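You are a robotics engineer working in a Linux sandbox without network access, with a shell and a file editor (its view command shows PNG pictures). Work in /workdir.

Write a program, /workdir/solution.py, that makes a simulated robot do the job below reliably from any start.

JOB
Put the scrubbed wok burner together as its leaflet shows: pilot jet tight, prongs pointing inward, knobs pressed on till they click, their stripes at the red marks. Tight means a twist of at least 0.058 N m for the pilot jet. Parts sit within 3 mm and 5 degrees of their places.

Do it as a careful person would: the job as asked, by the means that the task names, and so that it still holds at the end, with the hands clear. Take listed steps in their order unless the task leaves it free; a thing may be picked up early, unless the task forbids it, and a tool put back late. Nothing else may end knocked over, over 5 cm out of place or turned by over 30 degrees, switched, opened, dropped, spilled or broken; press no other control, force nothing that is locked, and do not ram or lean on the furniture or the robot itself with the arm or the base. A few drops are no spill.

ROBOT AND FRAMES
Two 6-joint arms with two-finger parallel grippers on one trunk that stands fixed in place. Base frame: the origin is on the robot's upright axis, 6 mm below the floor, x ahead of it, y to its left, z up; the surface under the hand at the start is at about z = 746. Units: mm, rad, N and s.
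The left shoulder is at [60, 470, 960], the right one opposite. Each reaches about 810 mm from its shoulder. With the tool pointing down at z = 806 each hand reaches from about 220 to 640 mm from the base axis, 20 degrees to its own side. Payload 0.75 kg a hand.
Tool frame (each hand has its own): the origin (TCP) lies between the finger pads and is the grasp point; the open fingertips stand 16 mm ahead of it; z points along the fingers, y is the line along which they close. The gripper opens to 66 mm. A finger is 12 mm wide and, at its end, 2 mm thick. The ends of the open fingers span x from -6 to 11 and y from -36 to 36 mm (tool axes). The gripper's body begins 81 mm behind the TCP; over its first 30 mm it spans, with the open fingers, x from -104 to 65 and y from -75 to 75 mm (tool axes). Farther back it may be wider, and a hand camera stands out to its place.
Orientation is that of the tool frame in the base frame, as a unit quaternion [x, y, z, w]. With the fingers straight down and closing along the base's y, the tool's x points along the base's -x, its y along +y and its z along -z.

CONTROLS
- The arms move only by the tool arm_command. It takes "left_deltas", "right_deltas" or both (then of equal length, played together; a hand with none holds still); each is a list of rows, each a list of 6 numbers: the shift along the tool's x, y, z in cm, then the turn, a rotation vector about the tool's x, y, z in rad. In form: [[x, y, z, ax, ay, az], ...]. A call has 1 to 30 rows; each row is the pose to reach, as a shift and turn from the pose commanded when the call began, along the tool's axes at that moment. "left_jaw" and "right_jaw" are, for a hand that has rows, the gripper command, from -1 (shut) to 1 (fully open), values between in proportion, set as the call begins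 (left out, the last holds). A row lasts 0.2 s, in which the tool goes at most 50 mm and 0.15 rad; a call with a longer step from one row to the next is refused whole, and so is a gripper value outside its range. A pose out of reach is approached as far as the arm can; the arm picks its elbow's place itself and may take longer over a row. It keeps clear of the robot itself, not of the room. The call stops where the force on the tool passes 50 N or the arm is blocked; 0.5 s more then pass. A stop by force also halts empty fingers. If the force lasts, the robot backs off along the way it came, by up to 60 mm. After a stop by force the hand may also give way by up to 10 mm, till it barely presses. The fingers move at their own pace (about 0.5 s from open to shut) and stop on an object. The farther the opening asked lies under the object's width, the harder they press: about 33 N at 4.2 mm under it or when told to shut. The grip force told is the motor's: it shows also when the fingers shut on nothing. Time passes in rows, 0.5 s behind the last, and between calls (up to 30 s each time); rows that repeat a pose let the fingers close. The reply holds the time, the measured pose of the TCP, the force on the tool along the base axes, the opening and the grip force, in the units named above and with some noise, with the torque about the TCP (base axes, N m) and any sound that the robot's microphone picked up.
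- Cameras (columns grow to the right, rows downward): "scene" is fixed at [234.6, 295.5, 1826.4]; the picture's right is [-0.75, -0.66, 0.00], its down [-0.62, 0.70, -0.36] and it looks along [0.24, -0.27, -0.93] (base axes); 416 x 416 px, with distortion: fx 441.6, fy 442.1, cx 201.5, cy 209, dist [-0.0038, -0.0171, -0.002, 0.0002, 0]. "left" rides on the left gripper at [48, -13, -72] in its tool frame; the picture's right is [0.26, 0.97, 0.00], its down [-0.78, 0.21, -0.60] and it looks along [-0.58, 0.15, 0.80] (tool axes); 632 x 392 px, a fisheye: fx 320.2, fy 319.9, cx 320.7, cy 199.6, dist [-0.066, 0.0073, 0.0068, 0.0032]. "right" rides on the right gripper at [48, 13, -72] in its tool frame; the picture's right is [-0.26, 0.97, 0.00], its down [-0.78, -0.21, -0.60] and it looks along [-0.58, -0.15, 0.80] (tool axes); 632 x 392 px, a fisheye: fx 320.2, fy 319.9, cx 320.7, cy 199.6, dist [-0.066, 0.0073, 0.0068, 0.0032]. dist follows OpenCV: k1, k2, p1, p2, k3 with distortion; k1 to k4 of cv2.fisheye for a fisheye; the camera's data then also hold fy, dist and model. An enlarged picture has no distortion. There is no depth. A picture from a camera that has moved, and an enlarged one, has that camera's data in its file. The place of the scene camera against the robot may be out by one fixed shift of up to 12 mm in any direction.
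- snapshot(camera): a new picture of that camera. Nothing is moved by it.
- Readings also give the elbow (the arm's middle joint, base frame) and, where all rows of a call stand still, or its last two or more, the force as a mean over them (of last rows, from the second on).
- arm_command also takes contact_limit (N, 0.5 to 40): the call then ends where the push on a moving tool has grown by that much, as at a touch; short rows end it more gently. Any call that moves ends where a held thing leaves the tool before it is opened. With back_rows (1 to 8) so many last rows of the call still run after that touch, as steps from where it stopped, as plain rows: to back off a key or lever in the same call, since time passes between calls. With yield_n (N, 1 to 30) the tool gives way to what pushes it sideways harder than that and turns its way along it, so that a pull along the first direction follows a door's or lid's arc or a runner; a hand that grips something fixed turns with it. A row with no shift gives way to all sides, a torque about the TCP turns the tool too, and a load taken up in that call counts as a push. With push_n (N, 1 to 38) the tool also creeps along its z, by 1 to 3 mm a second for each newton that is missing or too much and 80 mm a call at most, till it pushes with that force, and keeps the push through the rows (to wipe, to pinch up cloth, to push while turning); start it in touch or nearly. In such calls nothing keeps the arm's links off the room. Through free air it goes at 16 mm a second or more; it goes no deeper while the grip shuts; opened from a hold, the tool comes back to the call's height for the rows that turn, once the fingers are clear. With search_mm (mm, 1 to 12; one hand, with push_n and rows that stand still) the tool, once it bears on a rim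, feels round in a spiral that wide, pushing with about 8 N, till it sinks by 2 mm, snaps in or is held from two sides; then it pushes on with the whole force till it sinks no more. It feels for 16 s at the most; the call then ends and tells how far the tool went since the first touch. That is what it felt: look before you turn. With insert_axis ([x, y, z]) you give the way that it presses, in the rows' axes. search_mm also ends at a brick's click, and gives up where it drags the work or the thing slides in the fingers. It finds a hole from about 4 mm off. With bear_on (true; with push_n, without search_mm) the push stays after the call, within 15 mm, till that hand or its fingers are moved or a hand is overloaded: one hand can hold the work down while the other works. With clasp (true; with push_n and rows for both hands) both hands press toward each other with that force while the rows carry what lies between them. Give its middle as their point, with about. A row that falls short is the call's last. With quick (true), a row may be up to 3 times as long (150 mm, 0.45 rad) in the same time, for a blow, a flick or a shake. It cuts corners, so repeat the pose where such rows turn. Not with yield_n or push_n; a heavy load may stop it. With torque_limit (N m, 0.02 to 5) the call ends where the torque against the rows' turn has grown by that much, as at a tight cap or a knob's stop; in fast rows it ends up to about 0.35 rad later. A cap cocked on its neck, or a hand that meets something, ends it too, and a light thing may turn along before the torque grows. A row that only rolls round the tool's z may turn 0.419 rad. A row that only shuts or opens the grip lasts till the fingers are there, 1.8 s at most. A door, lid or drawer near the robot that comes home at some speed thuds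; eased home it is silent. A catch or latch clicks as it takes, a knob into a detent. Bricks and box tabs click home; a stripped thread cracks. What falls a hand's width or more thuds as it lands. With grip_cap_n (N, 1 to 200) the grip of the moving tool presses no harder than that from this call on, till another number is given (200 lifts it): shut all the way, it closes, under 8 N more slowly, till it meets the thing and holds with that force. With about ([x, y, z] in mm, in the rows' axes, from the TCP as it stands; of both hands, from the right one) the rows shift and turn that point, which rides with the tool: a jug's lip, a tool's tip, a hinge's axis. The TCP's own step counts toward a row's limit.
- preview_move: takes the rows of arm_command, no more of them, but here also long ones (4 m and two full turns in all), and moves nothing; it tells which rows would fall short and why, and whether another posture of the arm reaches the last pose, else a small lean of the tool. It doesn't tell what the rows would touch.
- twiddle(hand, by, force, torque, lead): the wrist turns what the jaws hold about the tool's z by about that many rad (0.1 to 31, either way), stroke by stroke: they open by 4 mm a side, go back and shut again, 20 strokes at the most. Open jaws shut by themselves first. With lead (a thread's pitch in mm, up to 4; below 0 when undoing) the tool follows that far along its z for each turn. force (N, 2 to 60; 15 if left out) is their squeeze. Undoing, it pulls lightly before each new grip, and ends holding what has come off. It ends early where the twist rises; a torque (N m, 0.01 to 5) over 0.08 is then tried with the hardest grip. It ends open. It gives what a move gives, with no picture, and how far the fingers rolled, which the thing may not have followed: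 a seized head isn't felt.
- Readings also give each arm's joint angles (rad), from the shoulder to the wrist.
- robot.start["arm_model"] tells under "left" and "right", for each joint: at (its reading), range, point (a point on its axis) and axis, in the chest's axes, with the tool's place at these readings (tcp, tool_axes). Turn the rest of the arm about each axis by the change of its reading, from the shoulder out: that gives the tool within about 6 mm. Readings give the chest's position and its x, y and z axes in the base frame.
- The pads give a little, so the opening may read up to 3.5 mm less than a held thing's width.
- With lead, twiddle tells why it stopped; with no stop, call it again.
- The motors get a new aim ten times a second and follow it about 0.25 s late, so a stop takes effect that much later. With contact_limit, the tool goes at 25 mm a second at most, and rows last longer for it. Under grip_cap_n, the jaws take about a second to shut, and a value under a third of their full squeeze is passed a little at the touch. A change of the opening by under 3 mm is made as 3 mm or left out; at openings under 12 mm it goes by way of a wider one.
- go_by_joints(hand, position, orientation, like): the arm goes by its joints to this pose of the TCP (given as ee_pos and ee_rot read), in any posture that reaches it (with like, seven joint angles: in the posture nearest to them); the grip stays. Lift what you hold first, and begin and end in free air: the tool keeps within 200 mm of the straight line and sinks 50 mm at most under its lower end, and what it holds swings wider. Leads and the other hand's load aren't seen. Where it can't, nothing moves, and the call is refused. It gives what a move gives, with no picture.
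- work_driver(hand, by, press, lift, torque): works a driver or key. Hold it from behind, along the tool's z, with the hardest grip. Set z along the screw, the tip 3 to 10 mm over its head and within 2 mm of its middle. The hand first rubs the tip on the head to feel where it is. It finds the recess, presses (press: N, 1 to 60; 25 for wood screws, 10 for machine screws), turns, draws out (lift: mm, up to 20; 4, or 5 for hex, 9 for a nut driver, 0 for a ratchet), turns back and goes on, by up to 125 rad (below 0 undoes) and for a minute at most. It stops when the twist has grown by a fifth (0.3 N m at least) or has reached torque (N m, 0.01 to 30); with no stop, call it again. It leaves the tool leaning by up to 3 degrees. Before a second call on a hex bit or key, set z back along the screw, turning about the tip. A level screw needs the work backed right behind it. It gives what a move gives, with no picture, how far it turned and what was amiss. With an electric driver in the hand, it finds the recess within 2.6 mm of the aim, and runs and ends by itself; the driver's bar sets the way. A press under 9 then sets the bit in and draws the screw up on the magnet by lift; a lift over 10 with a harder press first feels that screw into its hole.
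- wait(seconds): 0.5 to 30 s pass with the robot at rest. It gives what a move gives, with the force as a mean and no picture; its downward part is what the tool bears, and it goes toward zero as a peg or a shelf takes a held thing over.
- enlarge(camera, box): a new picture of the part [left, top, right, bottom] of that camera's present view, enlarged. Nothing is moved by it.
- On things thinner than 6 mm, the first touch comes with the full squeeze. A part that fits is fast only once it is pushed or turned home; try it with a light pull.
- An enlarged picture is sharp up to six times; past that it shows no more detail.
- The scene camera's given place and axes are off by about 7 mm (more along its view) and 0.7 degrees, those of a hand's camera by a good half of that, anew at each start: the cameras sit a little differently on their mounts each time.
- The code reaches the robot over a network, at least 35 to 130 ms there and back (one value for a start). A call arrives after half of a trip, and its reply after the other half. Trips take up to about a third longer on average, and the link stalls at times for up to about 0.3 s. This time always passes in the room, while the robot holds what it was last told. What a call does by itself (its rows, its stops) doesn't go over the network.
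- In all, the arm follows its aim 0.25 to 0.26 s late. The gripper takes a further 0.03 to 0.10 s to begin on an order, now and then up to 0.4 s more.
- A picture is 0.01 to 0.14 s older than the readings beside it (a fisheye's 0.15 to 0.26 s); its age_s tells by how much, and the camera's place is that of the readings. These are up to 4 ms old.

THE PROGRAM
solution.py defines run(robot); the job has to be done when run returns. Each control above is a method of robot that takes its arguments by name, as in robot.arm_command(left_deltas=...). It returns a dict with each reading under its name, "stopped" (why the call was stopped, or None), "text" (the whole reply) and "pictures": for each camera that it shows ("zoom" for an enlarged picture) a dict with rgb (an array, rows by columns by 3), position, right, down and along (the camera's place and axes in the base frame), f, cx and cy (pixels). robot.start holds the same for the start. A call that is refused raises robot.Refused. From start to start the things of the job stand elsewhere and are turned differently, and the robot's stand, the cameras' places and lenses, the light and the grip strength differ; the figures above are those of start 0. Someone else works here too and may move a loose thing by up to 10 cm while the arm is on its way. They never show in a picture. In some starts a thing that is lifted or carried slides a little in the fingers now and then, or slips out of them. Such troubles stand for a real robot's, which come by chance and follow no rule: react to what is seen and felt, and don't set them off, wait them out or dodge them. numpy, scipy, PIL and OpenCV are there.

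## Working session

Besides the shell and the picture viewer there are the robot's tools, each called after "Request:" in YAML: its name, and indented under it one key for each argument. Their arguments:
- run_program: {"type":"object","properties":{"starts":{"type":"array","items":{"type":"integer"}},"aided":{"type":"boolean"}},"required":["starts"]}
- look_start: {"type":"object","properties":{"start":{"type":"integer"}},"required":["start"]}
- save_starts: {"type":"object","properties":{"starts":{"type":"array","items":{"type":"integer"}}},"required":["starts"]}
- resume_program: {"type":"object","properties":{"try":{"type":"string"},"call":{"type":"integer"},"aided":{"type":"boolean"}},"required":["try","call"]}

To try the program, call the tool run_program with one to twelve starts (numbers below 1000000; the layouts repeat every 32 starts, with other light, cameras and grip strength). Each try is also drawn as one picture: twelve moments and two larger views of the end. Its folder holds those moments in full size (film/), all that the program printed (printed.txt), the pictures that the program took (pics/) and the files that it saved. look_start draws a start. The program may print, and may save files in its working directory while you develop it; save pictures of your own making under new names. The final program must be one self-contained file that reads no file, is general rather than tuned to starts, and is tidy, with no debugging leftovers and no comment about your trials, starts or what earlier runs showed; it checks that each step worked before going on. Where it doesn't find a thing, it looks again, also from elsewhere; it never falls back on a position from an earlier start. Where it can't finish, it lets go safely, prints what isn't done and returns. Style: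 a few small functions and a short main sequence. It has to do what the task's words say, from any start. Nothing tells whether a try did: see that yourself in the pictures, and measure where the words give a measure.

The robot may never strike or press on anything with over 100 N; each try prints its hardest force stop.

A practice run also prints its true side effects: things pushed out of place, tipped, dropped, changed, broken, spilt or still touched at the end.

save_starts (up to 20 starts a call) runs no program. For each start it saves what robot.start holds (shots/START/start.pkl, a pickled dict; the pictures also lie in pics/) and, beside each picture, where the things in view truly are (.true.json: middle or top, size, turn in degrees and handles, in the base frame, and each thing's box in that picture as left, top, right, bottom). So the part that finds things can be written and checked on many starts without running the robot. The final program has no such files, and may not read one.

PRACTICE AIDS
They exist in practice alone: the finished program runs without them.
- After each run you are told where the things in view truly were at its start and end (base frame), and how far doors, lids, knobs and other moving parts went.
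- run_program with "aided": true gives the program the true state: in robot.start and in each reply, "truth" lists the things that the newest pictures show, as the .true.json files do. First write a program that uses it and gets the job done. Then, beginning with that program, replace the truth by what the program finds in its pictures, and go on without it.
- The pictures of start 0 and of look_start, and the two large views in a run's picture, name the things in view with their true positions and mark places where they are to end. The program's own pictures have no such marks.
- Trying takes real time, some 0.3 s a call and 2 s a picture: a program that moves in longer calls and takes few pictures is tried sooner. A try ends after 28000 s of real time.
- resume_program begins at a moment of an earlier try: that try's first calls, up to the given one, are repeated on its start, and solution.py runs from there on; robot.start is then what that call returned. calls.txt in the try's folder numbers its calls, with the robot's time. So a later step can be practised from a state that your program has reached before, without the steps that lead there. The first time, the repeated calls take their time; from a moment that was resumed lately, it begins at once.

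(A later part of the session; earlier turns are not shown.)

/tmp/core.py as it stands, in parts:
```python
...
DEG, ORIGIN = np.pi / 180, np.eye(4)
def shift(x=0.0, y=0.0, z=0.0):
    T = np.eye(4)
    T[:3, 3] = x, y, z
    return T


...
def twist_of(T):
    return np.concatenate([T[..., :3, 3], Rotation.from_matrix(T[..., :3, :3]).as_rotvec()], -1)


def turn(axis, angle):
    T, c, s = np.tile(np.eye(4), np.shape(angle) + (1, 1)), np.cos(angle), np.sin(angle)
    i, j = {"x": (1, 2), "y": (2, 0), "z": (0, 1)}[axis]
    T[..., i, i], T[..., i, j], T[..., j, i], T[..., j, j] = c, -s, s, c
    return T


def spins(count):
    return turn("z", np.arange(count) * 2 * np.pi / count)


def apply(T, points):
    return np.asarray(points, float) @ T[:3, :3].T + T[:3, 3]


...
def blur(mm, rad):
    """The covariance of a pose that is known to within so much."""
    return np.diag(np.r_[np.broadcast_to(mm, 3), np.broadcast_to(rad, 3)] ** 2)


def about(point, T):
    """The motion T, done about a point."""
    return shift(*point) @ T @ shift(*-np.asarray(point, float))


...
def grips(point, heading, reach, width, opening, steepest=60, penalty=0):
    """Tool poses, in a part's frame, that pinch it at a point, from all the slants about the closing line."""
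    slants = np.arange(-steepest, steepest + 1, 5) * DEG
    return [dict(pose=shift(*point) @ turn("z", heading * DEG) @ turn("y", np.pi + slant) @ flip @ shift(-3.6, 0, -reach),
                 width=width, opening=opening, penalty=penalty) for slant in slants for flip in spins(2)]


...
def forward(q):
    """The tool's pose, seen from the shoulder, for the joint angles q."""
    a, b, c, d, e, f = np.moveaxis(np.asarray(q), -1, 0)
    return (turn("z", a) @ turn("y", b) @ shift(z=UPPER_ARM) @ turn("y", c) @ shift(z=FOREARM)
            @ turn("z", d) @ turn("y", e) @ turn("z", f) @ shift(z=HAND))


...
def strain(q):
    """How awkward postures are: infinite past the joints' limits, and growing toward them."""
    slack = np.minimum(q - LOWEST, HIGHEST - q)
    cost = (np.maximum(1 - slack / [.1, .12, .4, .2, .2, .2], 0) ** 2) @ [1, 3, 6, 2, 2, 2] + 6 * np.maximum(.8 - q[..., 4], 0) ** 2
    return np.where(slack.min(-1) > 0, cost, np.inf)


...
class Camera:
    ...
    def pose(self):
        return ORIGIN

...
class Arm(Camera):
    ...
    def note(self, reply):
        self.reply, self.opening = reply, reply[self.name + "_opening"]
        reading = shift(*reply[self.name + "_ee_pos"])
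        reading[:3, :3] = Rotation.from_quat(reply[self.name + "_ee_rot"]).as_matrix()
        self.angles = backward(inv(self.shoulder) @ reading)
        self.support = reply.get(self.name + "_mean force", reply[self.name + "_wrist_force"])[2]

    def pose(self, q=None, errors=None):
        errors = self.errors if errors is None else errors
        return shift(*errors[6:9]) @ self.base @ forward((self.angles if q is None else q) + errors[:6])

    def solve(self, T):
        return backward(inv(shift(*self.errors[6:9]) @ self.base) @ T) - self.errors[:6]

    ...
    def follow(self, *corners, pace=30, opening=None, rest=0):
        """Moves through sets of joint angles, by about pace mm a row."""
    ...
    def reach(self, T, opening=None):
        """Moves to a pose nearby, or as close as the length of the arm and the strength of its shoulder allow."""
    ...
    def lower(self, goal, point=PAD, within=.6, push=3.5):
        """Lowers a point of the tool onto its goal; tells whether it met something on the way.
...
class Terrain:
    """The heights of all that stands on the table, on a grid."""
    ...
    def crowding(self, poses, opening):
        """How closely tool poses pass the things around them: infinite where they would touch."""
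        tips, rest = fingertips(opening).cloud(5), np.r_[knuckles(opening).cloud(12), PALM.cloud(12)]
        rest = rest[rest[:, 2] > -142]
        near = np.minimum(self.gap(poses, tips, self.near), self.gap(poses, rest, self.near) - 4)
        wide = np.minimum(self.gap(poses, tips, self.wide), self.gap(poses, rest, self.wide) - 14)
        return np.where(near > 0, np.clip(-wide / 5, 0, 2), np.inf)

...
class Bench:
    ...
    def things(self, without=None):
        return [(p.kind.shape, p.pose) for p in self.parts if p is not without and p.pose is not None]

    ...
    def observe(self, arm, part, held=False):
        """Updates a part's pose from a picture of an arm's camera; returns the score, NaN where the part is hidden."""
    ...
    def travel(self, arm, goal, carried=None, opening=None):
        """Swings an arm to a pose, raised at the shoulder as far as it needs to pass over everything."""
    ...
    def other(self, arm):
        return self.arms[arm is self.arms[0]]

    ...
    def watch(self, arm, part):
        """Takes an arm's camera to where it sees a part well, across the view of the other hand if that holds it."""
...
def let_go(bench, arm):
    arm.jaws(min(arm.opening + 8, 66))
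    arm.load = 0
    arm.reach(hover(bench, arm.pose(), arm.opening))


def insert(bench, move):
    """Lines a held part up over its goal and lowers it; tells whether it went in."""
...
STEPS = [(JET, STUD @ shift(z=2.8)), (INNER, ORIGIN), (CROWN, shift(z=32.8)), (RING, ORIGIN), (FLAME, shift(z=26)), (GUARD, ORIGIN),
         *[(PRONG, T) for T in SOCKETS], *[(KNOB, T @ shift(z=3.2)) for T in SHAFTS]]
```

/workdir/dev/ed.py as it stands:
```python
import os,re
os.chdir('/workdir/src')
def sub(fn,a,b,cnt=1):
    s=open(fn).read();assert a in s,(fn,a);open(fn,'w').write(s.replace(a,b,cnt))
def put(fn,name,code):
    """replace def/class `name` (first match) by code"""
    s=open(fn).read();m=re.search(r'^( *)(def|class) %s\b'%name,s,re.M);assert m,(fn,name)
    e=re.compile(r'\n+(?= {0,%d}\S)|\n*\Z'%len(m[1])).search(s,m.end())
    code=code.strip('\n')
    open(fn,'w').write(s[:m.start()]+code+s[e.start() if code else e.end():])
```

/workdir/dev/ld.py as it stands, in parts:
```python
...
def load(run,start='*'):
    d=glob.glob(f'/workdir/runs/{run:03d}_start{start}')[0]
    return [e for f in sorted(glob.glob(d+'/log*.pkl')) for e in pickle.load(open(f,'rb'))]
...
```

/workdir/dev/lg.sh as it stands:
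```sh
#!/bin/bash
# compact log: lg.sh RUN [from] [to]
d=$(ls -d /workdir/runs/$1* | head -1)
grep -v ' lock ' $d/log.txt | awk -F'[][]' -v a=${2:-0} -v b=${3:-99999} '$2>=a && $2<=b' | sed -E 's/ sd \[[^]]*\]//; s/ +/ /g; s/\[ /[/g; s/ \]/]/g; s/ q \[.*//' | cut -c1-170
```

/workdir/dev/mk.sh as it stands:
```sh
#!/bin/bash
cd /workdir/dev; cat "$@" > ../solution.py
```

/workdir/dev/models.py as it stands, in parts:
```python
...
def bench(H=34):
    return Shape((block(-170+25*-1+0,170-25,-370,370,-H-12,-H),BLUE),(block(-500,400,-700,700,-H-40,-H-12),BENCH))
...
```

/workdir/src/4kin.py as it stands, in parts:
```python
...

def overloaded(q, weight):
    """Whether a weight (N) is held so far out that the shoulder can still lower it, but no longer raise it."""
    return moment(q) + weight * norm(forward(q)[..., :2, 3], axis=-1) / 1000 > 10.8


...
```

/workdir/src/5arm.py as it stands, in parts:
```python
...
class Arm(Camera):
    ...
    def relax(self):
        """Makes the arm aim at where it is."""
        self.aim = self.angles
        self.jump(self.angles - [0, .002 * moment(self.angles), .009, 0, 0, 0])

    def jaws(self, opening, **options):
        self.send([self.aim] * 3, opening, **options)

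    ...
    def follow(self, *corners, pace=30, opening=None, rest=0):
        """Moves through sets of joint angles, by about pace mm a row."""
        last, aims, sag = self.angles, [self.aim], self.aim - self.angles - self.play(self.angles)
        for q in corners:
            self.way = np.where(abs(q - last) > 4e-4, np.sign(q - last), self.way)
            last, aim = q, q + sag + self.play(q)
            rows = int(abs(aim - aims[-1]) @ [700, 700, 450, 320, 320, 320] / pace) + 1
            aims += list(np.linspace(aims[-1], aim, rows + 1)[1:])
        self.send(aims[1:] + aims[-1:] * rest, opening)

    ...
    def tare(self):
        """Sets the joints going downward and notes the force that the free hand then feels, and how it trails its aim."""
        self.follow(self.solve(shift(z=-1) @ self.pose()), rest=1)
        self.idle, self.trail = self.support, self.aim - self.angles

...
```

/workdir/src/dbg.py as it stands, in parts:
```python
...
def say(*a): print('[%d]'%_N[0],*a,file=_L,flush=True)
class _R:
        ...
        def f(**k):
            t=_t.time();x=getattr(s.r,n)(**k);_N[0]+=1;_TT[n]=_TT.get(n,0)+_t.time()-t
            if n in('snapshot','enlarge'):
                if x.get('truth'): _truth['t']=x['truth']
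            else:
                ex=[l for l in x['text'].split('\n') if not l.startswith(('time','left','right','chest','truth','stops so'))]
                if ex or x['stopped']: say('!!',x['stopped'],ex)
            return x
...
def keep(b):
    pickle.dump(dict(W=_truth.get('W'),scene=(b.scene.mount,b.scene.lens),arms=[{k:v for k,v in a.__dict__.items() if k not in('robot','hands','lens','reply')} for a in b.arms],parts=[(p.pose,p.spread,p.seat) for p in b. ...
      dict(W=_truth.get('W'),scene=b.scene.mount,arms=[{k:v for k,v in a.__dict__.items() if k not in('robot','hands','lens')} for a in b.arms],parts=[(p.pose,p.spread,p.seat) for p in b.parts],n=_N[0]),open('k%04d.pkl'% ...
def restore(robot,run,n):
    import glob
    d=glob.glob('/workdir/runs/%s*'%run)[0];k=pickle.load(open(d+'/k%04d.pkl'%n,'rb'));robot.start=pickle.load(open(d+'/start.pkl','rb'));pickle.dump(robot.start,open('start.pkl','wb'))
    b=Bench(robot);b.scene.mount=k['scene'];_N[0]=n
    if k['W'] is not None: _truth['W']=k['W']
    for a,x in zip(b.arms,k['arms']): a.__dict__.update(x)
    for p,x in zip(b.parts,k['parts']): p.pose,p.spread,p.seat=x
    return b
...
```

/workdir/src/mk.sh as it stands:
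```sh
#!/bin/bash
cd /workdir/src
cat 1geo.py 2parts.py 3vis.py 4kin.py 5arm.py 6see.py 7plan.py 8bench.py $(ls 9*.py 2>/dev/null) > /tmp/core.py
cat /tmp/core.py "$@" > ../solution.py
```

View /tmp/m.png

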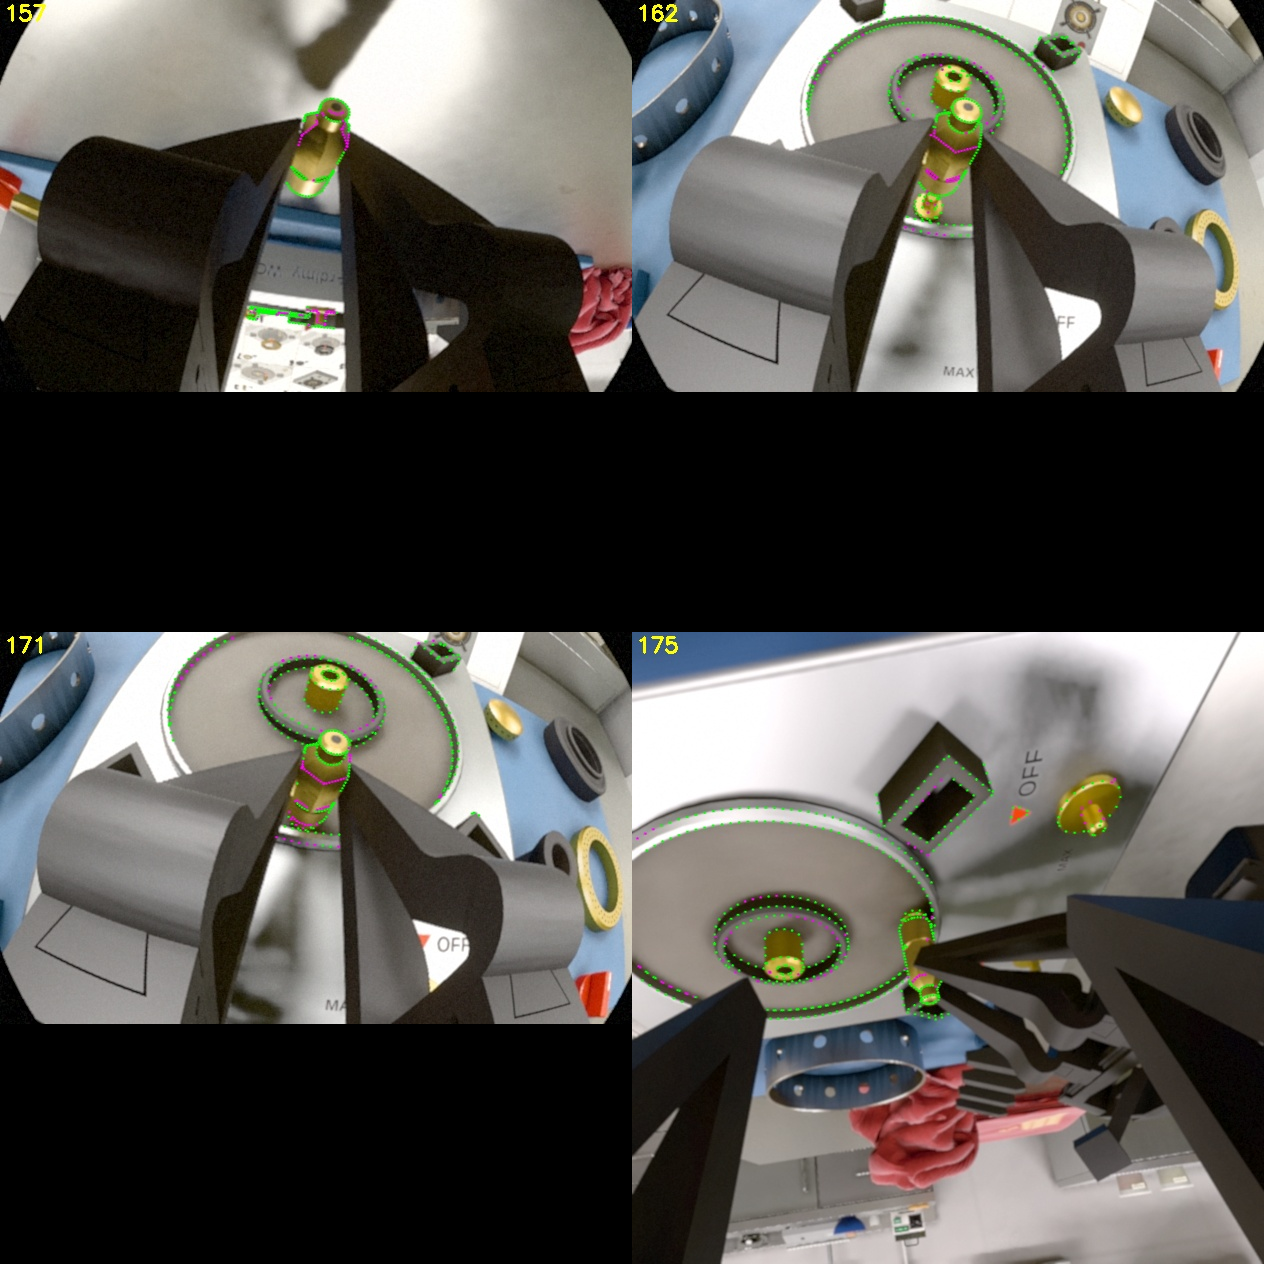

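```bash
cd /workdir/dev; cat sn.py; python3 sn.py 025 86 133 | awk 'NR<6 || NR%5==0' | cut -c1-200; cat > ../src/x8.py <<'E'
def main(robot):
    b=restore(robot,'025_start1',175);kind,seat=STEPS[0];part=b.parts[-1];arm,other=b.arms
    hold=inv(part.pose)@arm.pose();foot=inv(hold)[:3,3]
    arm.lower(shift(z=-6)@arm.pose(),foot,within=None,push=2.5);part.spread=blur(1,.05);b.observe(other,part)
    def tq():
        R=[robot.wait(seconds=.5) for _ in range(2)];F=np.mean([r['left_wrist_force'] for r in R],0);M=np.mean([r['left_ft_torque'] for r in R],0)
        say('  F',F,'Mz %.3f roll %.3f'%(M[2],M@forward(arm.angles)[:3,2]),'op',arm.opening,apply(arm.pose(),foot),'yaw %.0f'%np.degrees(np.arctan2(*arm.pose()[1::-1,1])))
        return R[0]
    say(tq()['text'])
    T=arm.pose();c=apply(T,foot)
    say([float('%.1f'%strain(arm.solve(about(c,turn('z',-a*DEG))@T))) for a in range(-60,130,15)])
    for a in range(0,60,15):
        arm.follow(*[arm.solve(about(c,turn('z',-(a+k)*DEG))@T) for k in (7.5,15)],pace=200);tq()
    part.spread=blur(1,.05);b.observe(other,part);keep(b)
    arm.reach(shift(z=5)@arm.pose());tq();part.spread=blur(3,.05);b.observe(other,part)
E
cd ../src; ./mk.sh dbg.py x8.py
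```

```text
from util import *
run,a,b=sys.argv[1],int(sys.argv[2]),int(sys.argv[3])
d=glob.glob('/workdir/runs/%s*'%run)[0]
np.set_printoptions(precision=1)
for s in pickle.load(open(d+'/sends.pkl','rb')):
    if a<=s['n']<=b: print(s['n'],s['arm'][0],s['pose'][:3,3],np.array2string(s['q'][1:3],precision=3),'lag',((s['q']-s['aim'])*1000).round().astype(int),'F',s['F'],s['op'],s['g'],'/'.join(x for x in s['by'] if x not in('g','main','run','install','follow')))
89 r [-281.7   19.2   39.8] [1.062 0.764] lag [-3  9 13  4  0  3] F [-1.7, -5.3, -0.7] 11.8 32.8 place/travel
90 r [-289.3    4.6  -23.4] [1.177 0.766] lag [-1  2 18 -2 -8  6] F [-0.3, -1.5, 1.2] 11.8 33.0 place/travel
91 r [-289.8    4.8  -27.3] [1.184 0.764] lag [-2  8 16  1 -4  0] F [-1.2, -4.0, 1.0] 11.8 32.8 place/tare
92 r [-289.8    4.   -29.9] [1.189 0.765] lag [-2  7 16  0  0  0] F [-1.2, -4.5, -0.1] 11.8 33.3 place/lower
93 r [-289.9    4.1  -33. ] [1.196 0.761] lag [-1  9 12  0  3 -2] F [-1.8, -4.1, 0.9] 11.8 32.9 place/lower
98 r [-289.7    5.   -37.5] [1.204 0.761] lag [-2 -8 13  4 14 -7] F [-0.7, -1.8, 0.9] 11.8 33.2 place/lower
103 r [-289.7    5.   -37.5] [1.204 0.761] lag [ -2 -31  14   6  35 -13] F [-0.8, -1.8, 1.1] 11.8 32.5 place/lower
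108 r [-289.7    5.   -37.5] [1.204 0.761] lag [ -2 -54  16   7  56 -19] F [-1.3, -2.2, 1.0] 11.8 32.9 place/lower
113 r [-289.7    5.   -37.5] [1.204 0.761] lag [ -2 -77  17   9  77 -25] F [0.2, -2.2, 0.7] 11.8 33.1 place/lower
118 r [-289.7    5.   -37.6] [1.204 0.761] lag [ -2 -99  18  10  97 -31] F [-0.7, -1.4, 1.1] 11.8 33.2 place/lower
123 r [-289.7    5.   -37.6] [1.204 0.761] lag [  -2 -122   19   12  118  -37] F [-0.8, -1.7, 1.4] 11.8 33.0 place/lower
128 r [-289.7    5.   -37.6] [1.204 0.761] lag [  -2 -145   20   13  138  -43] F [-1.7, -1.8, 1.6] 11.8 32.6 place/lower
133 r [-288.1    9.4  -16.3] [1.193 0.709] lag [ -1 -97 -28  11 166 -52] F [0.2, 2.3, -1.9] 19.8 0.1 place/let_go/reach
```

Request:
resume_program:
  try: "025_start1"
  call: 175
  aided: true

```text
start 1: the program crashed; ended at 364 s after 11 calls; force stops 0; side effects: burner pilot is still touched; picture: runs/026_start1/film.png
truly, at the start (base frame, mm): inner burner middle [506.0, -155.0, 777.0], turned -92.0 degrees; flame crown middle [651.0, -164.0, 769.0], turned 26.0 degrees; burner ring middle [656.0, -299.0, 774.0], turned 84.0 degrees; flame ring middle [512.0, -280.0, 765.0], turned -92.0 degrees; wind guard middle [586.0, 264.0, 780.0], turned 170.0 degrees; wok prong middle [448.0, 347.0, 798.0], turned -92.0 degrees; wok prong middle [446.0, 295.0, 798.0], turned -92.0 degrees; wok prong middle [445.0, 243.0, 798.0], turned -92.0 degrees; wok prong middle [443.0, 191.0, 798.0], turned -92.0 degrees; pilot jet middle [396.0, -173.0, 765.0], turned 48.0 degrees; gas knob middle [405.0, -238.0, 772.0], turned -106.0 degrees; gas knob middle [342.0, -279.0, 760.0], turned 120.0 degrees; wok burner body middle [548.0, 9.0, 789.0], turned -92.0 degrees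; burner board middle [555.0, 9.0, 758.0], turned -92.0 degrees
truly, at the end (base frame, mm): inner burner middle [506.0, -155.0, 777.0], turned -92.0 degrees; flame crown middle [651.0, -164.0, 769.0], turned 26.0 degrees; burner ring middle [656.0, -299.0, 774.0], turned 84.0 degrees; flame ring middle [512.0, -280.0, 765.0], turned -92.0 degrees; wind guard middle [586.0, 264.0, 780.0], turned 170.0 degrees; wok prong middle [448.0, 347.0, 798.0], turned -92.0 degrees; wok prong middle [446.0, 295.0, 798.0], turned -92.0 degrees; wok prong middle [445.0, 243.0, 798.0], turned -92.0 degrees; wok prong middle [443.0, 191.0, 798.0], turned -92.0 degrees; pilot jet middle [501.0, 10.0, 828.0], turned 179.0 degrees; gas knob middle [405.0, -238.0, 772.0], turned -106.0 degrees; gas knob middle [342.0, -279.0, 760.0], turned 120.0 degrees; wok burner body middle [548.0, 9.0, 789.0], turned -92.0 degrees; burner board middle [555.0, 9.0, 758.0], turned -92.0 degrees; wok burner leaflet middle [829.0, 1.0, 878.0], turned -92.0 degrees
real 221 s {'arm_command': 9, 'enlarge': 1, 'wait': 16}
Traceback (most recent call last):
  File "solution.py", line 1223, in run
    try: main(_R(robot))
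         ~~~~^^^^^^^^^^^
  File "solution.py", line 1237, in main
    arm.follow(*[arm.solve(about(c,turn('z',-(a+k)*DEG))@T) for k in (7.5,15)],pace=200);tq()
    ~~~~~~~~~~^^^^^^^^^^^^^^^^^^^^^^^^^^^^^^^^^^^^^^^^^^^^^^^^^^^^^^^^^^^^^^^^^^^^^^^^^^
  File "solution.py", line 563, in follow
    self.send(aims[1:] + aims[-1:] * rest, opening)
    ~~~~~~~~~^^^^^^^^^^^^^^^^^^^^^^^^^^^^^^^^^^^^^^
  File "solution.py", line 1199, in _snd
    try: _send(s,aims,*a,**k)
         ~~~~~^^^^^^^^^^^^^^^
  File "solution.py", line 533, in send
    self.note(self.robot.arm_command(**{self.name + "_deltas": rows.tolist()}, **options))
              ~~~~~~~~~~~~~~~~~~~~~~^^^^^^^^^^^^^^^^^^^^^^^^^^^^^^^^^^^^^^^^^^^^^^^^^^^^^
  File "solution.py", line 1139, in f
    t=_t.time();x=getattr(s.r,n)(**k);_N[0]+=1;_TT[n]=_TT.get(n,0)+_t.time()-t
                  ~~~~~~~~~~~~~~^^^^^
Refused: row 3 steps farther than a row can; nothing moved
```

```bash
cd /workdir; grep -v lock runs/026*/log.txt | cut -c1-220 | sed -E 's/ +/ /g'
```

```text
[176] lower n=1 True F 4.8/1.0 [ 0.4 -0.2 6.2] [ 0.2 -0.1 -0. ] q [-1.03 1.08 1.09 1.32 0.86 1.15]
[177] track pilot jet 0.68 moved [-0.1 -0.2 -0.1 -1. 0.9 0.4] sd [0.2 0.8 0.6 1.7 0.7 2.7] at [-64. -0.9 6.4] t1.6 truth[-0.5 -0.3 -0.4] t0
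[179] F [-4.3 5.4 4.2] Mz 0.020 roll -0.044 op 13.6 [-63.2 -0.6 6.8] yaw -92
[179] time: 356.1
left_ee_pos: [499.1, 27.6, 832.0]
left_ee_rot: [0.872, 0.037, 0.488, 0.02]
left_wrist_force: [-4.3, 5.2, 4.0]
left_mean force: [-4.1, 5.42, 4.38]
left_ft_torque: [-0.02, 0.08, 0.02]
left_opening: 13.6
left_grasp_force: 32.7
left_joint angles: [1.026, 0.883, 0.0, 1.285, -1.325, 0.855, -1.14]
left_elbow: [199.8, 238.9, 1103.8]
right_ee_pos: [512.3, -90.5, 902.4]
right_ee_rot: [0.732, -0.625, -0.196, -0.188]
right_wrist_force: [-4.9, -2.5, -1.1]
right_mean force: [-4.76, -2.91, 0.01]
right_ft_torque: [0.0, -0.09, -0.04]
right_opening: 66.0
right_grasp_force: 0.0
right_joint angles: [0.538, 0.74, 0.0, 1.059, 0.543, 1.148, -1.368]
right_elbow: [271.9, -343.9, 1140.9]
chest position: [-0.1, 0.1, 959.9]
chest axes: [[1.0, 0.0, 0.0001], [0.0, 1.0, -0.0001], [-0.0001, 0.0001, 1.0]]
[179] [inf, inf, inf, 0.0, 0.0, 0.3, 1.2, inf, 0.8, 0.1, 0.0, 0.6, inf]
[182] F [ 0.4 -1.5 0.4] Mz 0.110 roll -0.023 op 13.6 [-63.3 -0.5 6.2] yaw -106
[185] F [ 2.7 -2.8 -1.2] Mz 0.105 roll -0.057 op 13.6 [-63.7 -0.7 5.9] yaw -122
```

```bash
cd /workdir/dev; cat > ../src/x9.py <<'E'
def main(robot):
    print([ (np.round(j['range'],2).tolist()) for j in robot.start['arm_model']['right']['joints']] if 'arm_model' in robot.start and 'joints' in robot.start['arm_model']['right'] else '')
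    print([l for l in robot.start['text'].split('\n') if not l.startswith(('left_','chest','truth'))])
    b=restore(robot,'025_start1',161);a=b.arms[1];a.note(robot.wait(seconds=.5))
    for d in ((0,0,-1),(0,0,-3),(2,0,-1),(0,-5,-1),(5,0,-1),(10,0,-2),(0,-20,-2)):
        print(d,robot.preview_move(right_deltas=[[*(np.array(d)@a.pose()[:3,:3]),0,0,0]])['text'][:400])
E
cd ../src; ./mk.sh dbg.py x9.py; python3 -c "
import pickle;s=pickle.load(open('/workdir/shots/1/start.pkl','rb'));print(s['arm_model']['right'])"
```

```text
{'at': [0.87581, 0.11153, 0.0, 1.34111, -0.00157, 1.70344, 0.87162], 'range': [[-3.05433, 3.05433], [-1.81514, 1.22173], [0.0, 0.0], [0.03491, 3.10669], [-3.05433, 3.05433], [-1.8326, 2.19911], [-3.05433, 3.05433]], 'point': [[60.0, -470.0, -48.1], [60.0, -470.0, 0.0], [60.0, -470.0, 0.0], [119.3, -398.9, 291.5], [246.5, -246.3, 315.1], [310.0, -170.1, 326.9], [309.2, -171.3, 222.1]], 'axis': [[0.0, 0.0, 1.0], [-0.7681, 0.6403, 0.0], [0.0, 0.0, 0.0], [-0.7681, 0.6403, 0.0], [0.6359, 0.7627, 0.1178], [-0.768, 0.6405, -0.0015], [-0.0082, -0.0121, -0.9999]], 'slides': [False, False, False, False, False, False, False], 'tcp': [308.5, -172.5, 127.1], 'tool_axes': [[-1.0, -0.0032, 0.0074], [-0.0033, 0.9999, -0.0121], [-0.0074, -0.0121, -0.9999]]}
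```

Request:
resume_program:
  try: "025_start1"
  call: 98
  aided: true

```text
start 1: the program ran to its end; ended at 218 s after 8 calls; force stops 0; side effects: burner pilot is still touched; picture: runs/027_start1/film.png
truly, at the start (base frame, mm): inner burner middle [506.0, -155.0, 777.0], turned -92.0 degrees; flame crown middle [651.0, -164.0, 769.0], turned 26.0 degrees; burner ring middle [656.0, -299.0, 774.0], turned 84.0 degrees; flame ring middle [512.0, -280.0, 765.0], turned -92.0 degrees; wind guard middle [586.0, 264.0, 780.0], turned 170.0 degrees; wok prong middle [448.0, 347.0, 798.0], turned -92.0 degrees; wok prong middle [446.0, 295.0, 798.0], turned -92.0 degrees; wok prong middle [445.0, 243.0, 798.0], turned -92.0 degrees; wok prong middle [443.0, 191.0, 798.0], turned -92.0 degrees; pilot jet middle [396.0, -173.0, 765.0], turned 48.0 degrees; gas knob middle [405.0, -238.0, 772.0], turned -106.0 degrees; gas knob middle [342.0, -279.0, 760.0], turned 120.0 degrees; wok burner body middle [548.0, 9.0, 789.0], turned -92.0 degrees; burner board middle [555.0, 9.0, 758.0], turned -92.0 degrees
truly, at the end (base frame, mm): inner burner middle [506.0, -155.0, 777.0], turned -92.0 degrees; flame crown middle [651.0, -164.0, 769.0], turned 26.0 degrees; burner ring middle [656.0, -299.0, 774.0], turned 84.0 degrees; flame ring middle [512.0, -280.0, 765.0], turned -92.0 degrees; wind guard middle [586.0, 264.0, 780.0], turned 170.0 degrees; wok prong middle [448.0, 347.0, 798.0], turned -92.0 degrees; wok prong middle [446.0, 295.0, 798.0], turned -92.0 degrees; wok prong middle [445.0, 243.0, 798.0], turned -92.0 degrees; wok prong middle [443.0, 191.0, 798.0], turned -92.0 degrees; pilot jet middle [284.0, 20.0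, 754.0], turned 101.0 degrees; gas knob middle [405.0, -238.0, 772.0], turned -106.0 degrees; gas knob middle [342.0, -279.0, 760.0], turned 120.0 degrees; wok burner body middle [548.0, 9.0, 789.0], turned -92.0 degrees; burner board middle [555.0, 9.0, 758.0], turned -92.0 degrees; staff t-shirt middle [520.0, 542.0, 789.0], its own corners (two of the hem, then the upper outer ends) [[425.0, 536.0, 750.0], [531.0, 561.0, 747.0], [436.0, 416.0, 757.0], [452.0, 604.0, 746.0]], the middle of its top edge [630.0, 507.0, 750.0], 12% lying open; folded staff t-shirt middle [360.0, 805.0, 775.0], turned -90.0 degrees

['time: 216.7', 'right_ee_pos: [275.2, 23.0, 763.4]', 'right_ee_rot: [0.989, 0.02, 0.1, 0.107]', 'right_wrist_force: [0.0, -2.1, 0.4]', 'right_ft_torque: [-0.09, -0.01, -0.02]', 'right_opening: 11.8', 'right_grasp_force: 33.1', 'right_joint angles: [1.255, 1.007, 0.0, 0.96, -0.269, 1.323, -1.843]', 'right_elbow: [149.1, -199.0, 1069.9]', "right joints allow a turn about the tool's z of: [0.0, -1.222]"]
(0, 0, -1) right hand would fall short: row 1 (row 1: the arm would meet the robot's body; short by 10.0 mm and 0.0 rad; no clear posture reaches the last pose from here; it does with the tool turned by [0.175, 0.192, 0.0] rad about the base axes)
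(0, 0, -3) right hand would fall short: row 1 (row 1: the arm would meet the robot's body; short by 30.0 mm and 0.0 rad; no clear posture reaches the last pose from here; it does with the tool turned by [0.349, 0.384, 0.0] rad about the base axes)
(2, 0, -1) right hand would fall short: row 1 (row 1: the arm would meet the robot's body; short by 22.0 mm and 0.0 rad; no clear posture reaches the last pose from here; it does with the tool turned by [0.175, 0.192, 0.0] rad about the base axes)
(0, -5, -1) right hand would fall short: row 1 (row 1: the arm would meet the robot's body; short by 51.0 mm and 0.0 rad; no clear posture reaches the last pose from here; it does with the tool turned by [-0.192, 0.175, -0.07] rad about the base axes)
(5, 0, -1) right hand would fall short: row 1 (row 1: the arm would meet the robot's body; short by 51.0 mm and 0.0 rad; another posture of the arm reaches the last pose)
(10, 0, -2) right hand would fall short: row 1 (row 1: the arm would meet the robot's body; short by 102.0 mm and 0.0 rad; no clear posture reaches the last pose from here; it does with the tool turned by [0.262, 0.017, 0.052] rad about the base axes)
(0, -20, -2) right hand would fall short: row 1 (row 1: the arm would meet the robot's body; short by 201.0 mm and 0.0 rad; no clear posture reaches the last pose from here; it does with the tool turned by [0.0, 0.262, -0.052] rad about the base axes)
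real 60 s {'wait': 1, 'preview_move': 1}
```

```bash
cd /workdir; ls runs/027_start1/film; python3 - <<'E'
import cv2
a=cv2.imread('/workdir/runs/027_start1/film.png');print(a.shape)
b=cv2.resize(cv2.imread('/workdir/shots/1/pics/000_scene.png'),None,fx=1.5,fy=1.5)
h=a.shape[0];c=a[int(h*.55):];c=cv2.resize(c,None,fx=624/c.shape[0],fy=624/c.shape[0])
import numpy as np
cv2.imwrite('/tmp/m.png',np.hstack([b,c[:624]]))
E
```

```text
00_158s.png
01_158s.png
02_170s.png
03_170s.png
04_182s.png
05_182s.png
06_193s.png
07_193s.png
08_208s.png
09_208s.png
10_218s.png
11_218s.png
(1000, 1280, 3)
```

View /tmp/m.png

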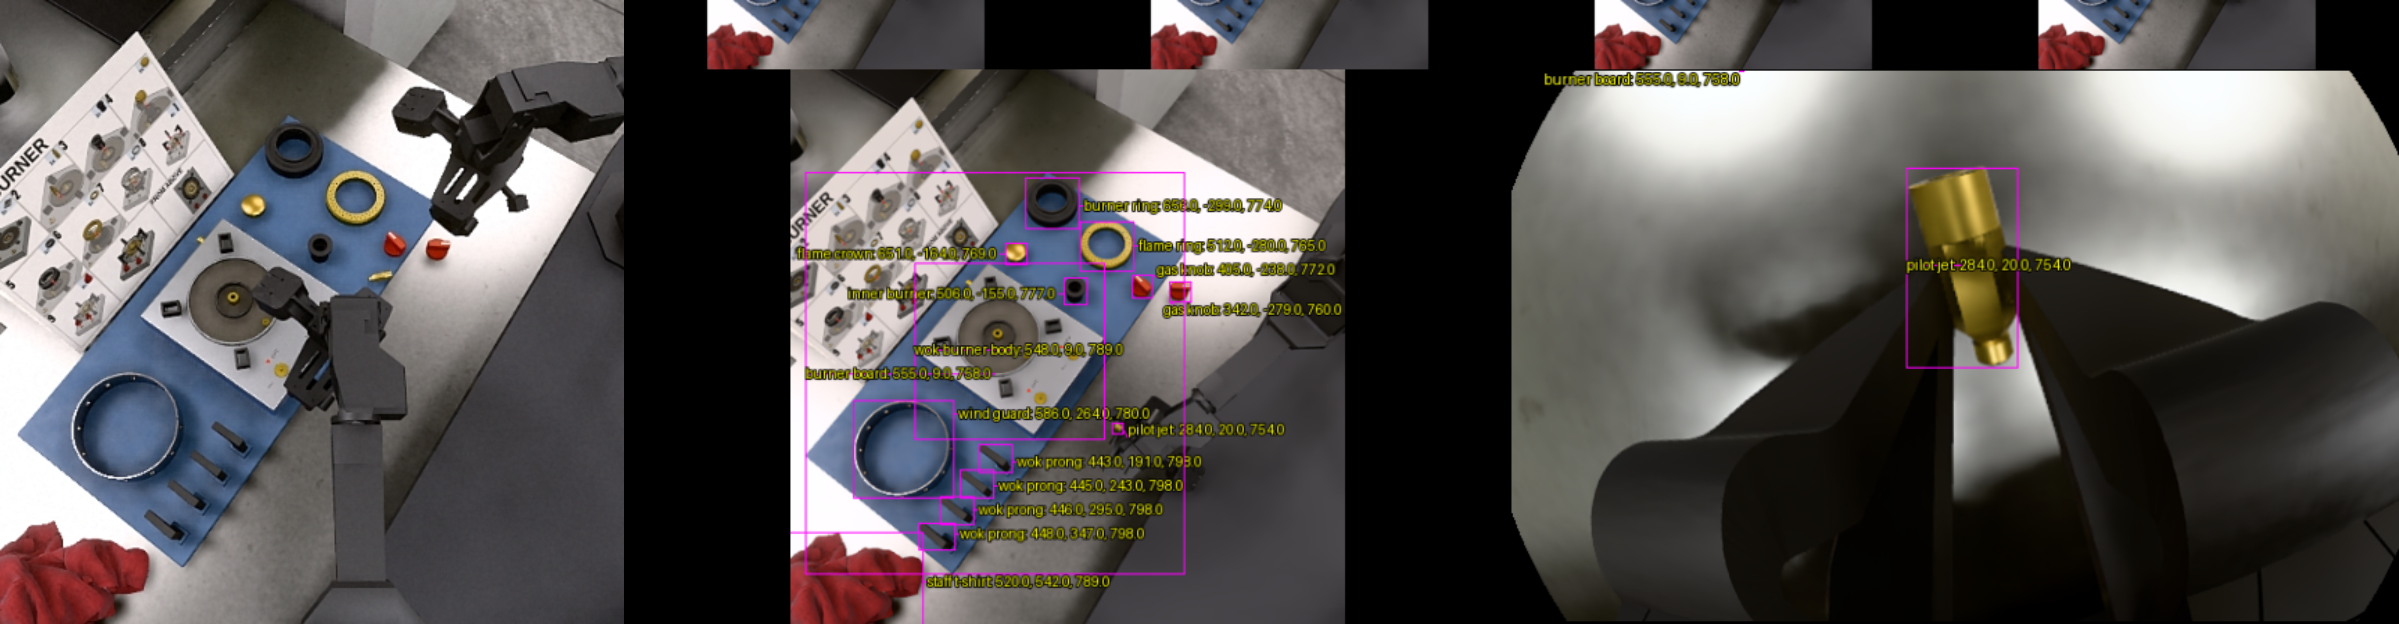

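```bash
cd /workdir/dev
cat > /tmp/e.py <<'E'
import sys;sys.path.insert(0,'/workdir/dev')
from ed import *
sub('5arm.py',"""            rows = int(abs(aim - aims[-1]) @ [700, 700, 450, 320, 320, 320] / pace) + 1
            aims += list(np.linspace(aims[-1], aim, rows + 1)[1:])""","""            aims += list(np.linspace(aims[-1], aim, int(sweep(aims[-1], aim) / pace) + 2)[1:])""")
sub('4kin.py',"def overloaded(",'''def sweep(a, b):
    """The length (mm) of an even move between two postures, at its fastest; a radian of the tool's turn counts as 320."""
    T = forward(np.linspace(a, b, 9))
    steps = 8 * twist_of(inv(T[:-1]) @ T[1:]).reshape(8, 2, 3)
    return max((norm(steps, axis=2) * [1, 320]).max(), 200 * abs(b - a).max())


def overloaded(''')
E
python3 /tmp/e.py; cat > ../src/x8.py <<'E'
def strokes(bench, part, seat):
    terrain, found = Terrain(bench.things(part)), []
    for arm, grip in product(bench.arms, grips((0, 0, 22), 0, 10, 14, 30, 55)):
        tools = seat @ spins(24)[::-1] @ grip["pose"]
        cost = strain(arm.solve(tools)) + terrain.crowding(tools, 30) + 3 * np.arccos(-tools[0, 2, 2]) ** 2
        found += [(np.roll(cost, -k)[:9].max(), arm, np.roll(tools, -k, 0)[:9]) for k in range(24)]
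    return min(found, key=lambda f: f[0])
def main(robot):
    b=restore(robot,'025_start1',175);kind,seat=STEPS[0];part=b.parts[-1];arm,other=b.arms
    other.relax();P=other.shoulder@forward(other.aim)
    for x in (60,130,140,150,160,170,180):
        rows=[twist_of(inv(P)@shift(x,-50,z)@turn('y',np.pi))*np.repeat([.1,1],3) for z in (950,800)]
        say(x,robot.preview_move(right_deltas=np.array(rows).tolist())['text'][:130])
    let_go(b,arm);part.spread=blur(1,.05);b.observe(other,part)
    cost,arm,tools=strokes(b,part,seat);other=b.other(arm);n=arm.name;say(n,cost,np.degrees(np.arccos(-tools[0,2,2])),arm.solve(tools[[0,4,8]]))
    b.travel(arm,shift(z=40)@tools[0],opening=30);arm.load=.1;b.watch(other,part);arm.tare();arm.lower(shift(z=2)@tools[0],within=1);keep(b)
    foot=apply(inv(tools[0])@seat,[0,0,22])
    def tq(k=1):
        R=[arm.reply]+[robot.wait(seconds=.5) for _ in range(k)];F=np.mean([r[n+'_wrist_force'] for r in R],0);M=np.mean([r[n+'_ft_torque'] for r in R],0)
        say('  F',F,'Mz %.3f roll %.3f'%(M[2],M@forward(arm.angles)[:3,2]),'op',arm.opening,arm.reply[n+'_grasp_force'],apply(arm.pose(),foot),arm.reply['time'])
    Q=arm.solve(tools)
    for i in range(16):
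        arm.jaws(0,grip_cap_n=8);tq(0)
        arm.follow(*Q[1:5],pace=45);tq(0);arm.follow(*Q[5:],pace=45);tq()
        arm.jaws(26);part.spread=blur(1,.05);b.observe(other,part);say('YAW',[(t['yaw'],t['centre']) for t in _truth['t'] if 'jet' in t['name']])
        arm.follow(*Q[-2::-1],pace=45)
        if i%4==3: keep(b)
E
cd ../src; ./mk.sh dbg.py x8.py
```

```text
(no output)
```

Request:
resume_program:
  try: "025_start1"
  call: 175
  aided: true

```text
start 1: the program ran to its end; ended at 630 s after 136 calls; force stops 0; side effects: none; picture: runs/028_start1/film.png
truly, at the start (base frame, mm): inner burner middle [506.0, -155.0, 777.0], turned -92.0 degrees; flame crown middle [651.0, -164.0, 769.0], turned 26.0 degrees; burner ring middle [656.0, -299.0, 774.0], turned 84.0 degrees; flame ring middle [512.0, -280.0, 765.0], turned -92.0 degrees; wind guard middle [586.0, 264.0, 780.0], turned 170.0 degrees; wok prong middle [448.0, 347.0, 798.0], turned -92.0 degrees; wok prong middle [446.0, 295.0, 798.0], turned -92.0 degrees; wok prong middle [445.0, 243.0, 798.0], turned -92.0 degrees; wok prong middle [443.0, 191.0, 798.0], turned -92.0 degrees; pilot jet middle [396.0, -173.0, 765.0], turned 48.0 degrees; gas knob middle [405.0, -238.0, 772.0], turned -106.0 degrees; gas knob middle [342.0, -279.0, 760.0], turned 120.0 degrees; wok burner body middle [548.0, 9.0, 789.0], turned -92.0 degrees; burner board middle [555.0, 9.0, 758.0], turned -92.0 degrees
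truly, at the end (base frame, mm): inner burner middle [506.0, -155.0, 777.0], turned -92.0 degrees; flame crown middle [652.0, -164.0, 769.0], turned 26.0 degrees; burner ring middle [657.0, -300.0, 774.0], turned 84.0 degrees; flame ring middle [512.0, -280.0, 765.0], turned -92.0 degrees; wind guard middle [586.0, 264.0, 780.0], turned 170.0 degrees; wok prong middle [448.0, 347.0, 798.0], turned -92.0 degrees; wok prong middle [446.0, 295.0, 798.0], turned -92.0 degrees; wok prong middle [445.0, 243.0, 798.0], turned -92.0 degrees; wok prong middle [443.0, 191.0, 798.0], turned -92.0 degrees; pilot jet middle [502.0, 10.0, 825.0], turned -152.0 degrees; gas knob middle [405.0, -238.0, 772.0], turned -106.0 degrees; gas knob middle [342.0, -279.0, 760.0], turned 120.0 degrees; wok burner body middle [548.0, 9.0, 789.0], turned -92.0 degrees; burner board middle [556.0, 9.0, 758.0], turned -92.0 degrees; wok burner leaflet middle [829.0, 1.0, 878.0], turned -92.0 degrees
real 496 s {'go_by_joints': 2, 'preview_move': 1, 'arm_command': 429, 'enlarge': 14, 'wait': 43}
```

```bash
cd /workdir; dev/lg.sh 028 | grep -v jaws | sed -E 's/track pilot jet//; s/moved \[[^]]*\]//; s/right hand would fall short: //'
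```

```text
[177] 60 row 2 (row 2: the arm would meet the robot's body; short by 53.0 mm and 0.0 rad; no clear posture rea
[178] 130 row 2 (row 2: the arm would meet the robot's body; short by 53.0 mm and 0.0 rad; no clear posture rea
[179] 140 row 2 (row 2: the arm would meet the robot's body; short by 53.0 mm and 0.0 rad; no clear posture rea
[180] 150 row 2 (row 2: the arm would meet the robot's body; short by 53.0 mm and 0.0 rad; no clear posture rea
[181] 160 row 2 (row 2: the arm would meet the robot's body; short by 53.0 mm and 0.0 rad; no clear posture rea
[182] 170 row 2 (row 2: the arm would meet the robot's body; short by 53.0 mm and 0.0 rad; no clear posture rea
[183] 180 row 2 (row 2: the arm would meet the robot's body; short by 53.0 mm and 0.0 rad; no clear posture rea
[186]  0.65  at [-63.8 -1. 6.4] t1.9 truth[-0.5 -0.3 -0.4] t0
[186] left 2.6810636464942874 40.000000000000014 [[-1. 1.2 0.6 0.7 1.2 -1.5]
[199] lower n=6 False F 1.2/1.8 [0.3 -0.1 0.3] [0.1 -0. 0.1]
[199] KEPT
[200] F [0.7 0.4 0.9] Mz 0.040 roll -0.046 op 13.9 9.0 [-63.7 -0.4 24.2] 383.4
[201] F [6.9 -7.6 -4.3] Mz -0.070 roll 0.097 op 13.9 9.6 [-64.3 -0.3 23.6] 386.2
[203] F [-4.8 2.3 -1.9] Mz 0.050 roll 0.036 op 12.7 5.3 [-63.5 1.7 25.7] 388.9
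[205]  0.64  at [-63.7 -1.3 5.9] t2.5 truth[-0.6 -0.2 0.2] t0
[205] YAW [(74.0, [501.0, 10.0, 828.0])]
[207] F [-1.6 0.5 3.4] Mz 0.060 roll 0.042 op 13.3 5.7 [-65.7 -1. 24.5] 398.8
[208] F [2.4 -3.1 -3.3] Mz 0.020 roll 0.029 op 13.6 7.1 [-65.9 1.6 20.6] 401.5
[210] F [-6.1 3.2 -3.4] Mz 0.075 roll -0.035 op 13.6 7.2 [-63.3 0.9 23.7] 404.3
[212]  0.62  at [-63.8 -1.1 5.8] t1.6 truth[-0.6 -0.1 0.2] t0
[212] YAW [(-38.0, [501.0, 10.0, 828.0])]
[214] F [-4.1 4.7 2.4] Mz 0.060 roll 0.030 op 12.7 5.6 [-64.2 -0.6 27.] 414.1
[215] F [4.9 -4.3 -1.7] Mz 0.020 roll -0.009 op 12.7 5.5 [-64.3 -0.2 26.] 416.9
[217] F [-4.2 1.8 -0.2] Mz 0.070 roll 0.001 op 12.7 5.5 [-63.9 0.7 25.8] 419.7
[219]  0.62  at [-63.8 -1. 5.5] t1.4 truth[-0.5 -0.1 -0.5] t0
[219] YAW [(-166.0, [501.0, 10.0, 827.0])]
[221] F [0.1 0.4 2.9] Mz 0.070 roll 0.031 op 14.3 8.3 [-66.6 -1.4 21.4] 429.5
[222] F [5.2 -4.9 -5.] Mz 0.010 roll 0.014 op 13.9 7.6 [-65.7 1.3 18.5] 432.2
[224] F [-7.3 5.4 -1.9] Mz 0.065 roll 0.004 op 12.4 8.4 [-63. 1.9 25.] 435.1
[226]  0.64  at [-63.8 -0.8 5.3] t0.9 truth[-0.5 -0.1 -0.3] t0
[226] YAW [(75.0, [501.0, 10.0, 827.0])]
[227] KEPT
[228] F [-6. 8.9 2.2] Mz -0.050 roll 0.044 op 12.4 8.5 [-65. -1. 27.3] 445.3
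[229] F [2.4 -0.9 -1.8] Mz 0.000 roll 0.058 op 12.4 8.2 [-64.4 -0.4 25.1] 448.1
[231] F [-6. 3. -0.6] Mz 0.105 roll -0.050 op 12.4 8.5 [-63.7 -0.3 25.7] 450.9
[233]  0.62  at [-63.9 -0.7 5.1] t0.3 truth[-0.5 0. -0.1] t0
[233] YAW [(-44.0, [501.0, 10.0, 827.0])]
[235] F [-4.6 5.3 1.2] Mz -0.030 roll -0.002 op 13.0 5.4 [-65.5 -1.2 24.7] 461.1
[236] F [0. -1.1 0.2] Mz -0.060 roll 0.034 op 13.0 5.2 [-65.4 0.7 24.3] 464.1
[238] F [-7.3 4.9 0.6] Mz 0.030 roll -0.010 op 12.4 8.6 [-63.6 -0.2 24.9] 466.8
[240]  0.65  at [-63.8 -0.7 5.] t0.5 truth[-0.5 0.1 -1.] t0
[240] YAW [(-165.0, [501.0, 10.0, 826.0])]
[242] F [-6. 7.2 0.8] Mz -0.040 roll -0.002 op 12.7 8.1 [-67.6 -1.9 22.4] 476.8
[243] F [-1.3 -1.1 -0.4] Mz -0.020 roll 0.024 op 12.7 8.8 [-66.9 2.3 21.7] 479.6
[245] F [-8.1 4.7 -1.6] Mz 0.040 roll -0.012 op 12.7 8.3 [-63.2 1.7 22.9] 482.4
[247]  0.64  at [-63.8 -0.8 4.7] t0.6 truth[-0.6 0.3 -0.7] t0
[247] YAW [(74.0, [501.0, 10.0, 826.0])]
[249] F [-7.5 9.6 2.7] Mz 0.000 roll 0.016 op 12.4 9.7 [-65.2 -1.1 27.1] 492.5
[250] F [4.8 -5. -2.1] Mz -0.010 roll 0.040 op 12.7 5.5 [-64. -0.5 24.3] 495.2
[252] F [-1.2 0.6 -0.8] Mz 0.015 roll -0.028 op 12.7 5.9 [-63.3 0.1 25.1] 498.2
[254]  0.62  at [-63.8 -1. 4.5] t0.6 truth[0.5 0.5 -0.5] t0
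[254] YAW [(-44.0, [502.0, 10.0, 826.0])]
[255] KEPT
[256] F [-3.3 4.5 0.6] Mz 0.030 roll 0.040 op 12.4 6.0 [-66.4 -1.4 25.6] 507.8
[257] F [2. -2.1 -1.5] Mz 0.010 roll 0.014 op 12.7 6.5 [-64.8 0.4 23.8] 510.5
[259] F [-6.4 3. -0.5] Mz 0.110 roll -0.080 op 13.6 9.5 [-63.6 -0.8 24.2] 513.3
[261]  0.61  at [-63.9 -1.3 4.2] t0.5 truth[0.4 0.8 -1.2] t0
[261] YAW [(-152.0, [502.0, 10.0, 825.0])]
[263] F [0.3 -0.3 1.] Mz 0.050 roll 0.027 op 13.6 6.4 [-65.3 -1.4 23.7] 523.0
[264] F [1. -1.6 -2.5] Mz 0.000 roll 0.022 op 13.6 7.5 [-65. 0.6 24.] 526.3
[266] F [-5.3 1.1 0.1] Mz 0.070 roll -0.021 op 13.6 7.9 [-63.7 -0.8 24.7] 529.5
[268]  0.59  at [-63.9 -1.3 4.3] t0.6 truth[0.4 0.9 -1.3] t0
[268] YAW [(-152.0, [502.0, 10.0, 825.0])]
[270] F [-4. 5.6 2.3] Mz -0.050 roll 0.025 op 13.6 7.9 [-66.9 -1.9 24.] 539.1
[271] F [3.1 -2.7 -2.5] Mz 0.040 roll 0.000 op 13.6 6.9 [-64.6 0.2 23.6] 541.9
[273] F [-3.2 -0.6 -1.8] Mz 0.070 roll -0.011 op 13.6 8.4 [-64. -2. 24.9] 544.7
[275]  0.60  at [-63.9 -1.4 4.3] t0.5 truth[0.4 1. -1.3] t0
[275] YAW [(-152.0, [502.0, 10.0, 825.0])]
[277] F [0.3 0.2 -0.1] Mz 0.110 roll -0.018 op 13.6 7.7 [-64.3 -0.7 23.6] 554.7
[278] F [1.4 -1.9 -1.4] Mz -0.010 roll 0.028 op 13.6 7.8 [-66.2 1.8 22.6] 557.7
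[280] F [-5.8 2.6 -2.1] Mz 0.105 roll -0.053 op 13.6 8.0 [-64. -2.4 24.2] 560.4
[282]  0.62  at [-63.9 -1.5 4.4] t0.5 truth[0.4 1. -1.4] t0
[282] YAW [(-152.0, [502.0, 10.0, 825.0])]
[283] KEPT
[284] F [2.1 -1.4 0.8] Mz 0.080 roll -0.037 op 13.6 7.3 [-64.9 -1. 24.3] 570.3
[285] F [3.2 -3.9 -2.2] Mz 0.010 roll 0.043 op 13.6 8.3 [-65.7 1.3 23.8] 573.1
[287] F [-4.2 3. -1.1] Mz 0.085 roll -0.002 op 13.6 8.4 [-63.9 -1.4 24.4] 576.0
[289]  0.58  at [-63.8 -1.5 4.5] t0.7 truth[0.4 1.1 -1.5] t0
[289] YAW [(-152.0, [502.0, 10.0, 825.0])]
[291] F [-5.2 7.4 1.] Mz -0.010 roll -0.015 op 13.6 7.2 [-65.9 -1.3 23.7] 585.6
[292] F [3.3 -3.8 -3.1] Mz 0.000 roll 0.023 op 13.6 7.3 [-64.3 0.1 23.8] 588.5
[294] F [-6. 3. -0.1] Mz 0.100 roll -0.013 op 13.6 7.7 [-63.8 -1.8 24.6] 591.5
[296]  0.61  at [-63.8 -1.6 4.5] t0.6 truth[0.4 1.2 -1.5] t0
[296] YAW [(-152.0, [502.0, 10.0, 825.0])]
[298] F [-2.3 4. 0.6] Mz 0.070 roll 0.012 op 13.6 7.5 [-67.3 -1.6 23.5] 601.1
[299] F [2.6 -3.5 -1.7] Mz 0.030 roll -0.028 op 13.6 7.4 [-63.6 -0.7 23.7] 604.0
[301] F [-4.2 1. -1.4] Mz 0.105 roll -0.048 op 13.6 7.4 [-63.8 -1.6 24.6] 606.8
[303]  0.59  at [-63.7 -2.1 4.4] t0.5 truth[0.3 1.4 -1.4] t0
[303] YAW [(-152.0, [502.0, 10.0, 825.0])]
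[305] F [0.2 -1.3 2.8] Mz 0.060 roll 0.032 op 13.6 7.2 [-65.4 -1.1 23.9] 616.4
[306] F [2.8 -2.9 -1.2] Mz -0.040 roll 0.025 op 13.6 7.5 [-64.6 0.4 23.8] 619.2
[308] F [-4.2 1.1 0.1] Mz 0.130 roll -0.028 op 13.6 8.4 [-63.9 -1.8 24.4] 622.5
[310]  0.57  at [-63.7 -2.2 4.4] t0.6 truth[0.3 1.5 -1.4] t0
[310] YAW [(-152.0, [502.0, 10.0, 825.0])]
[311] KEPT
```

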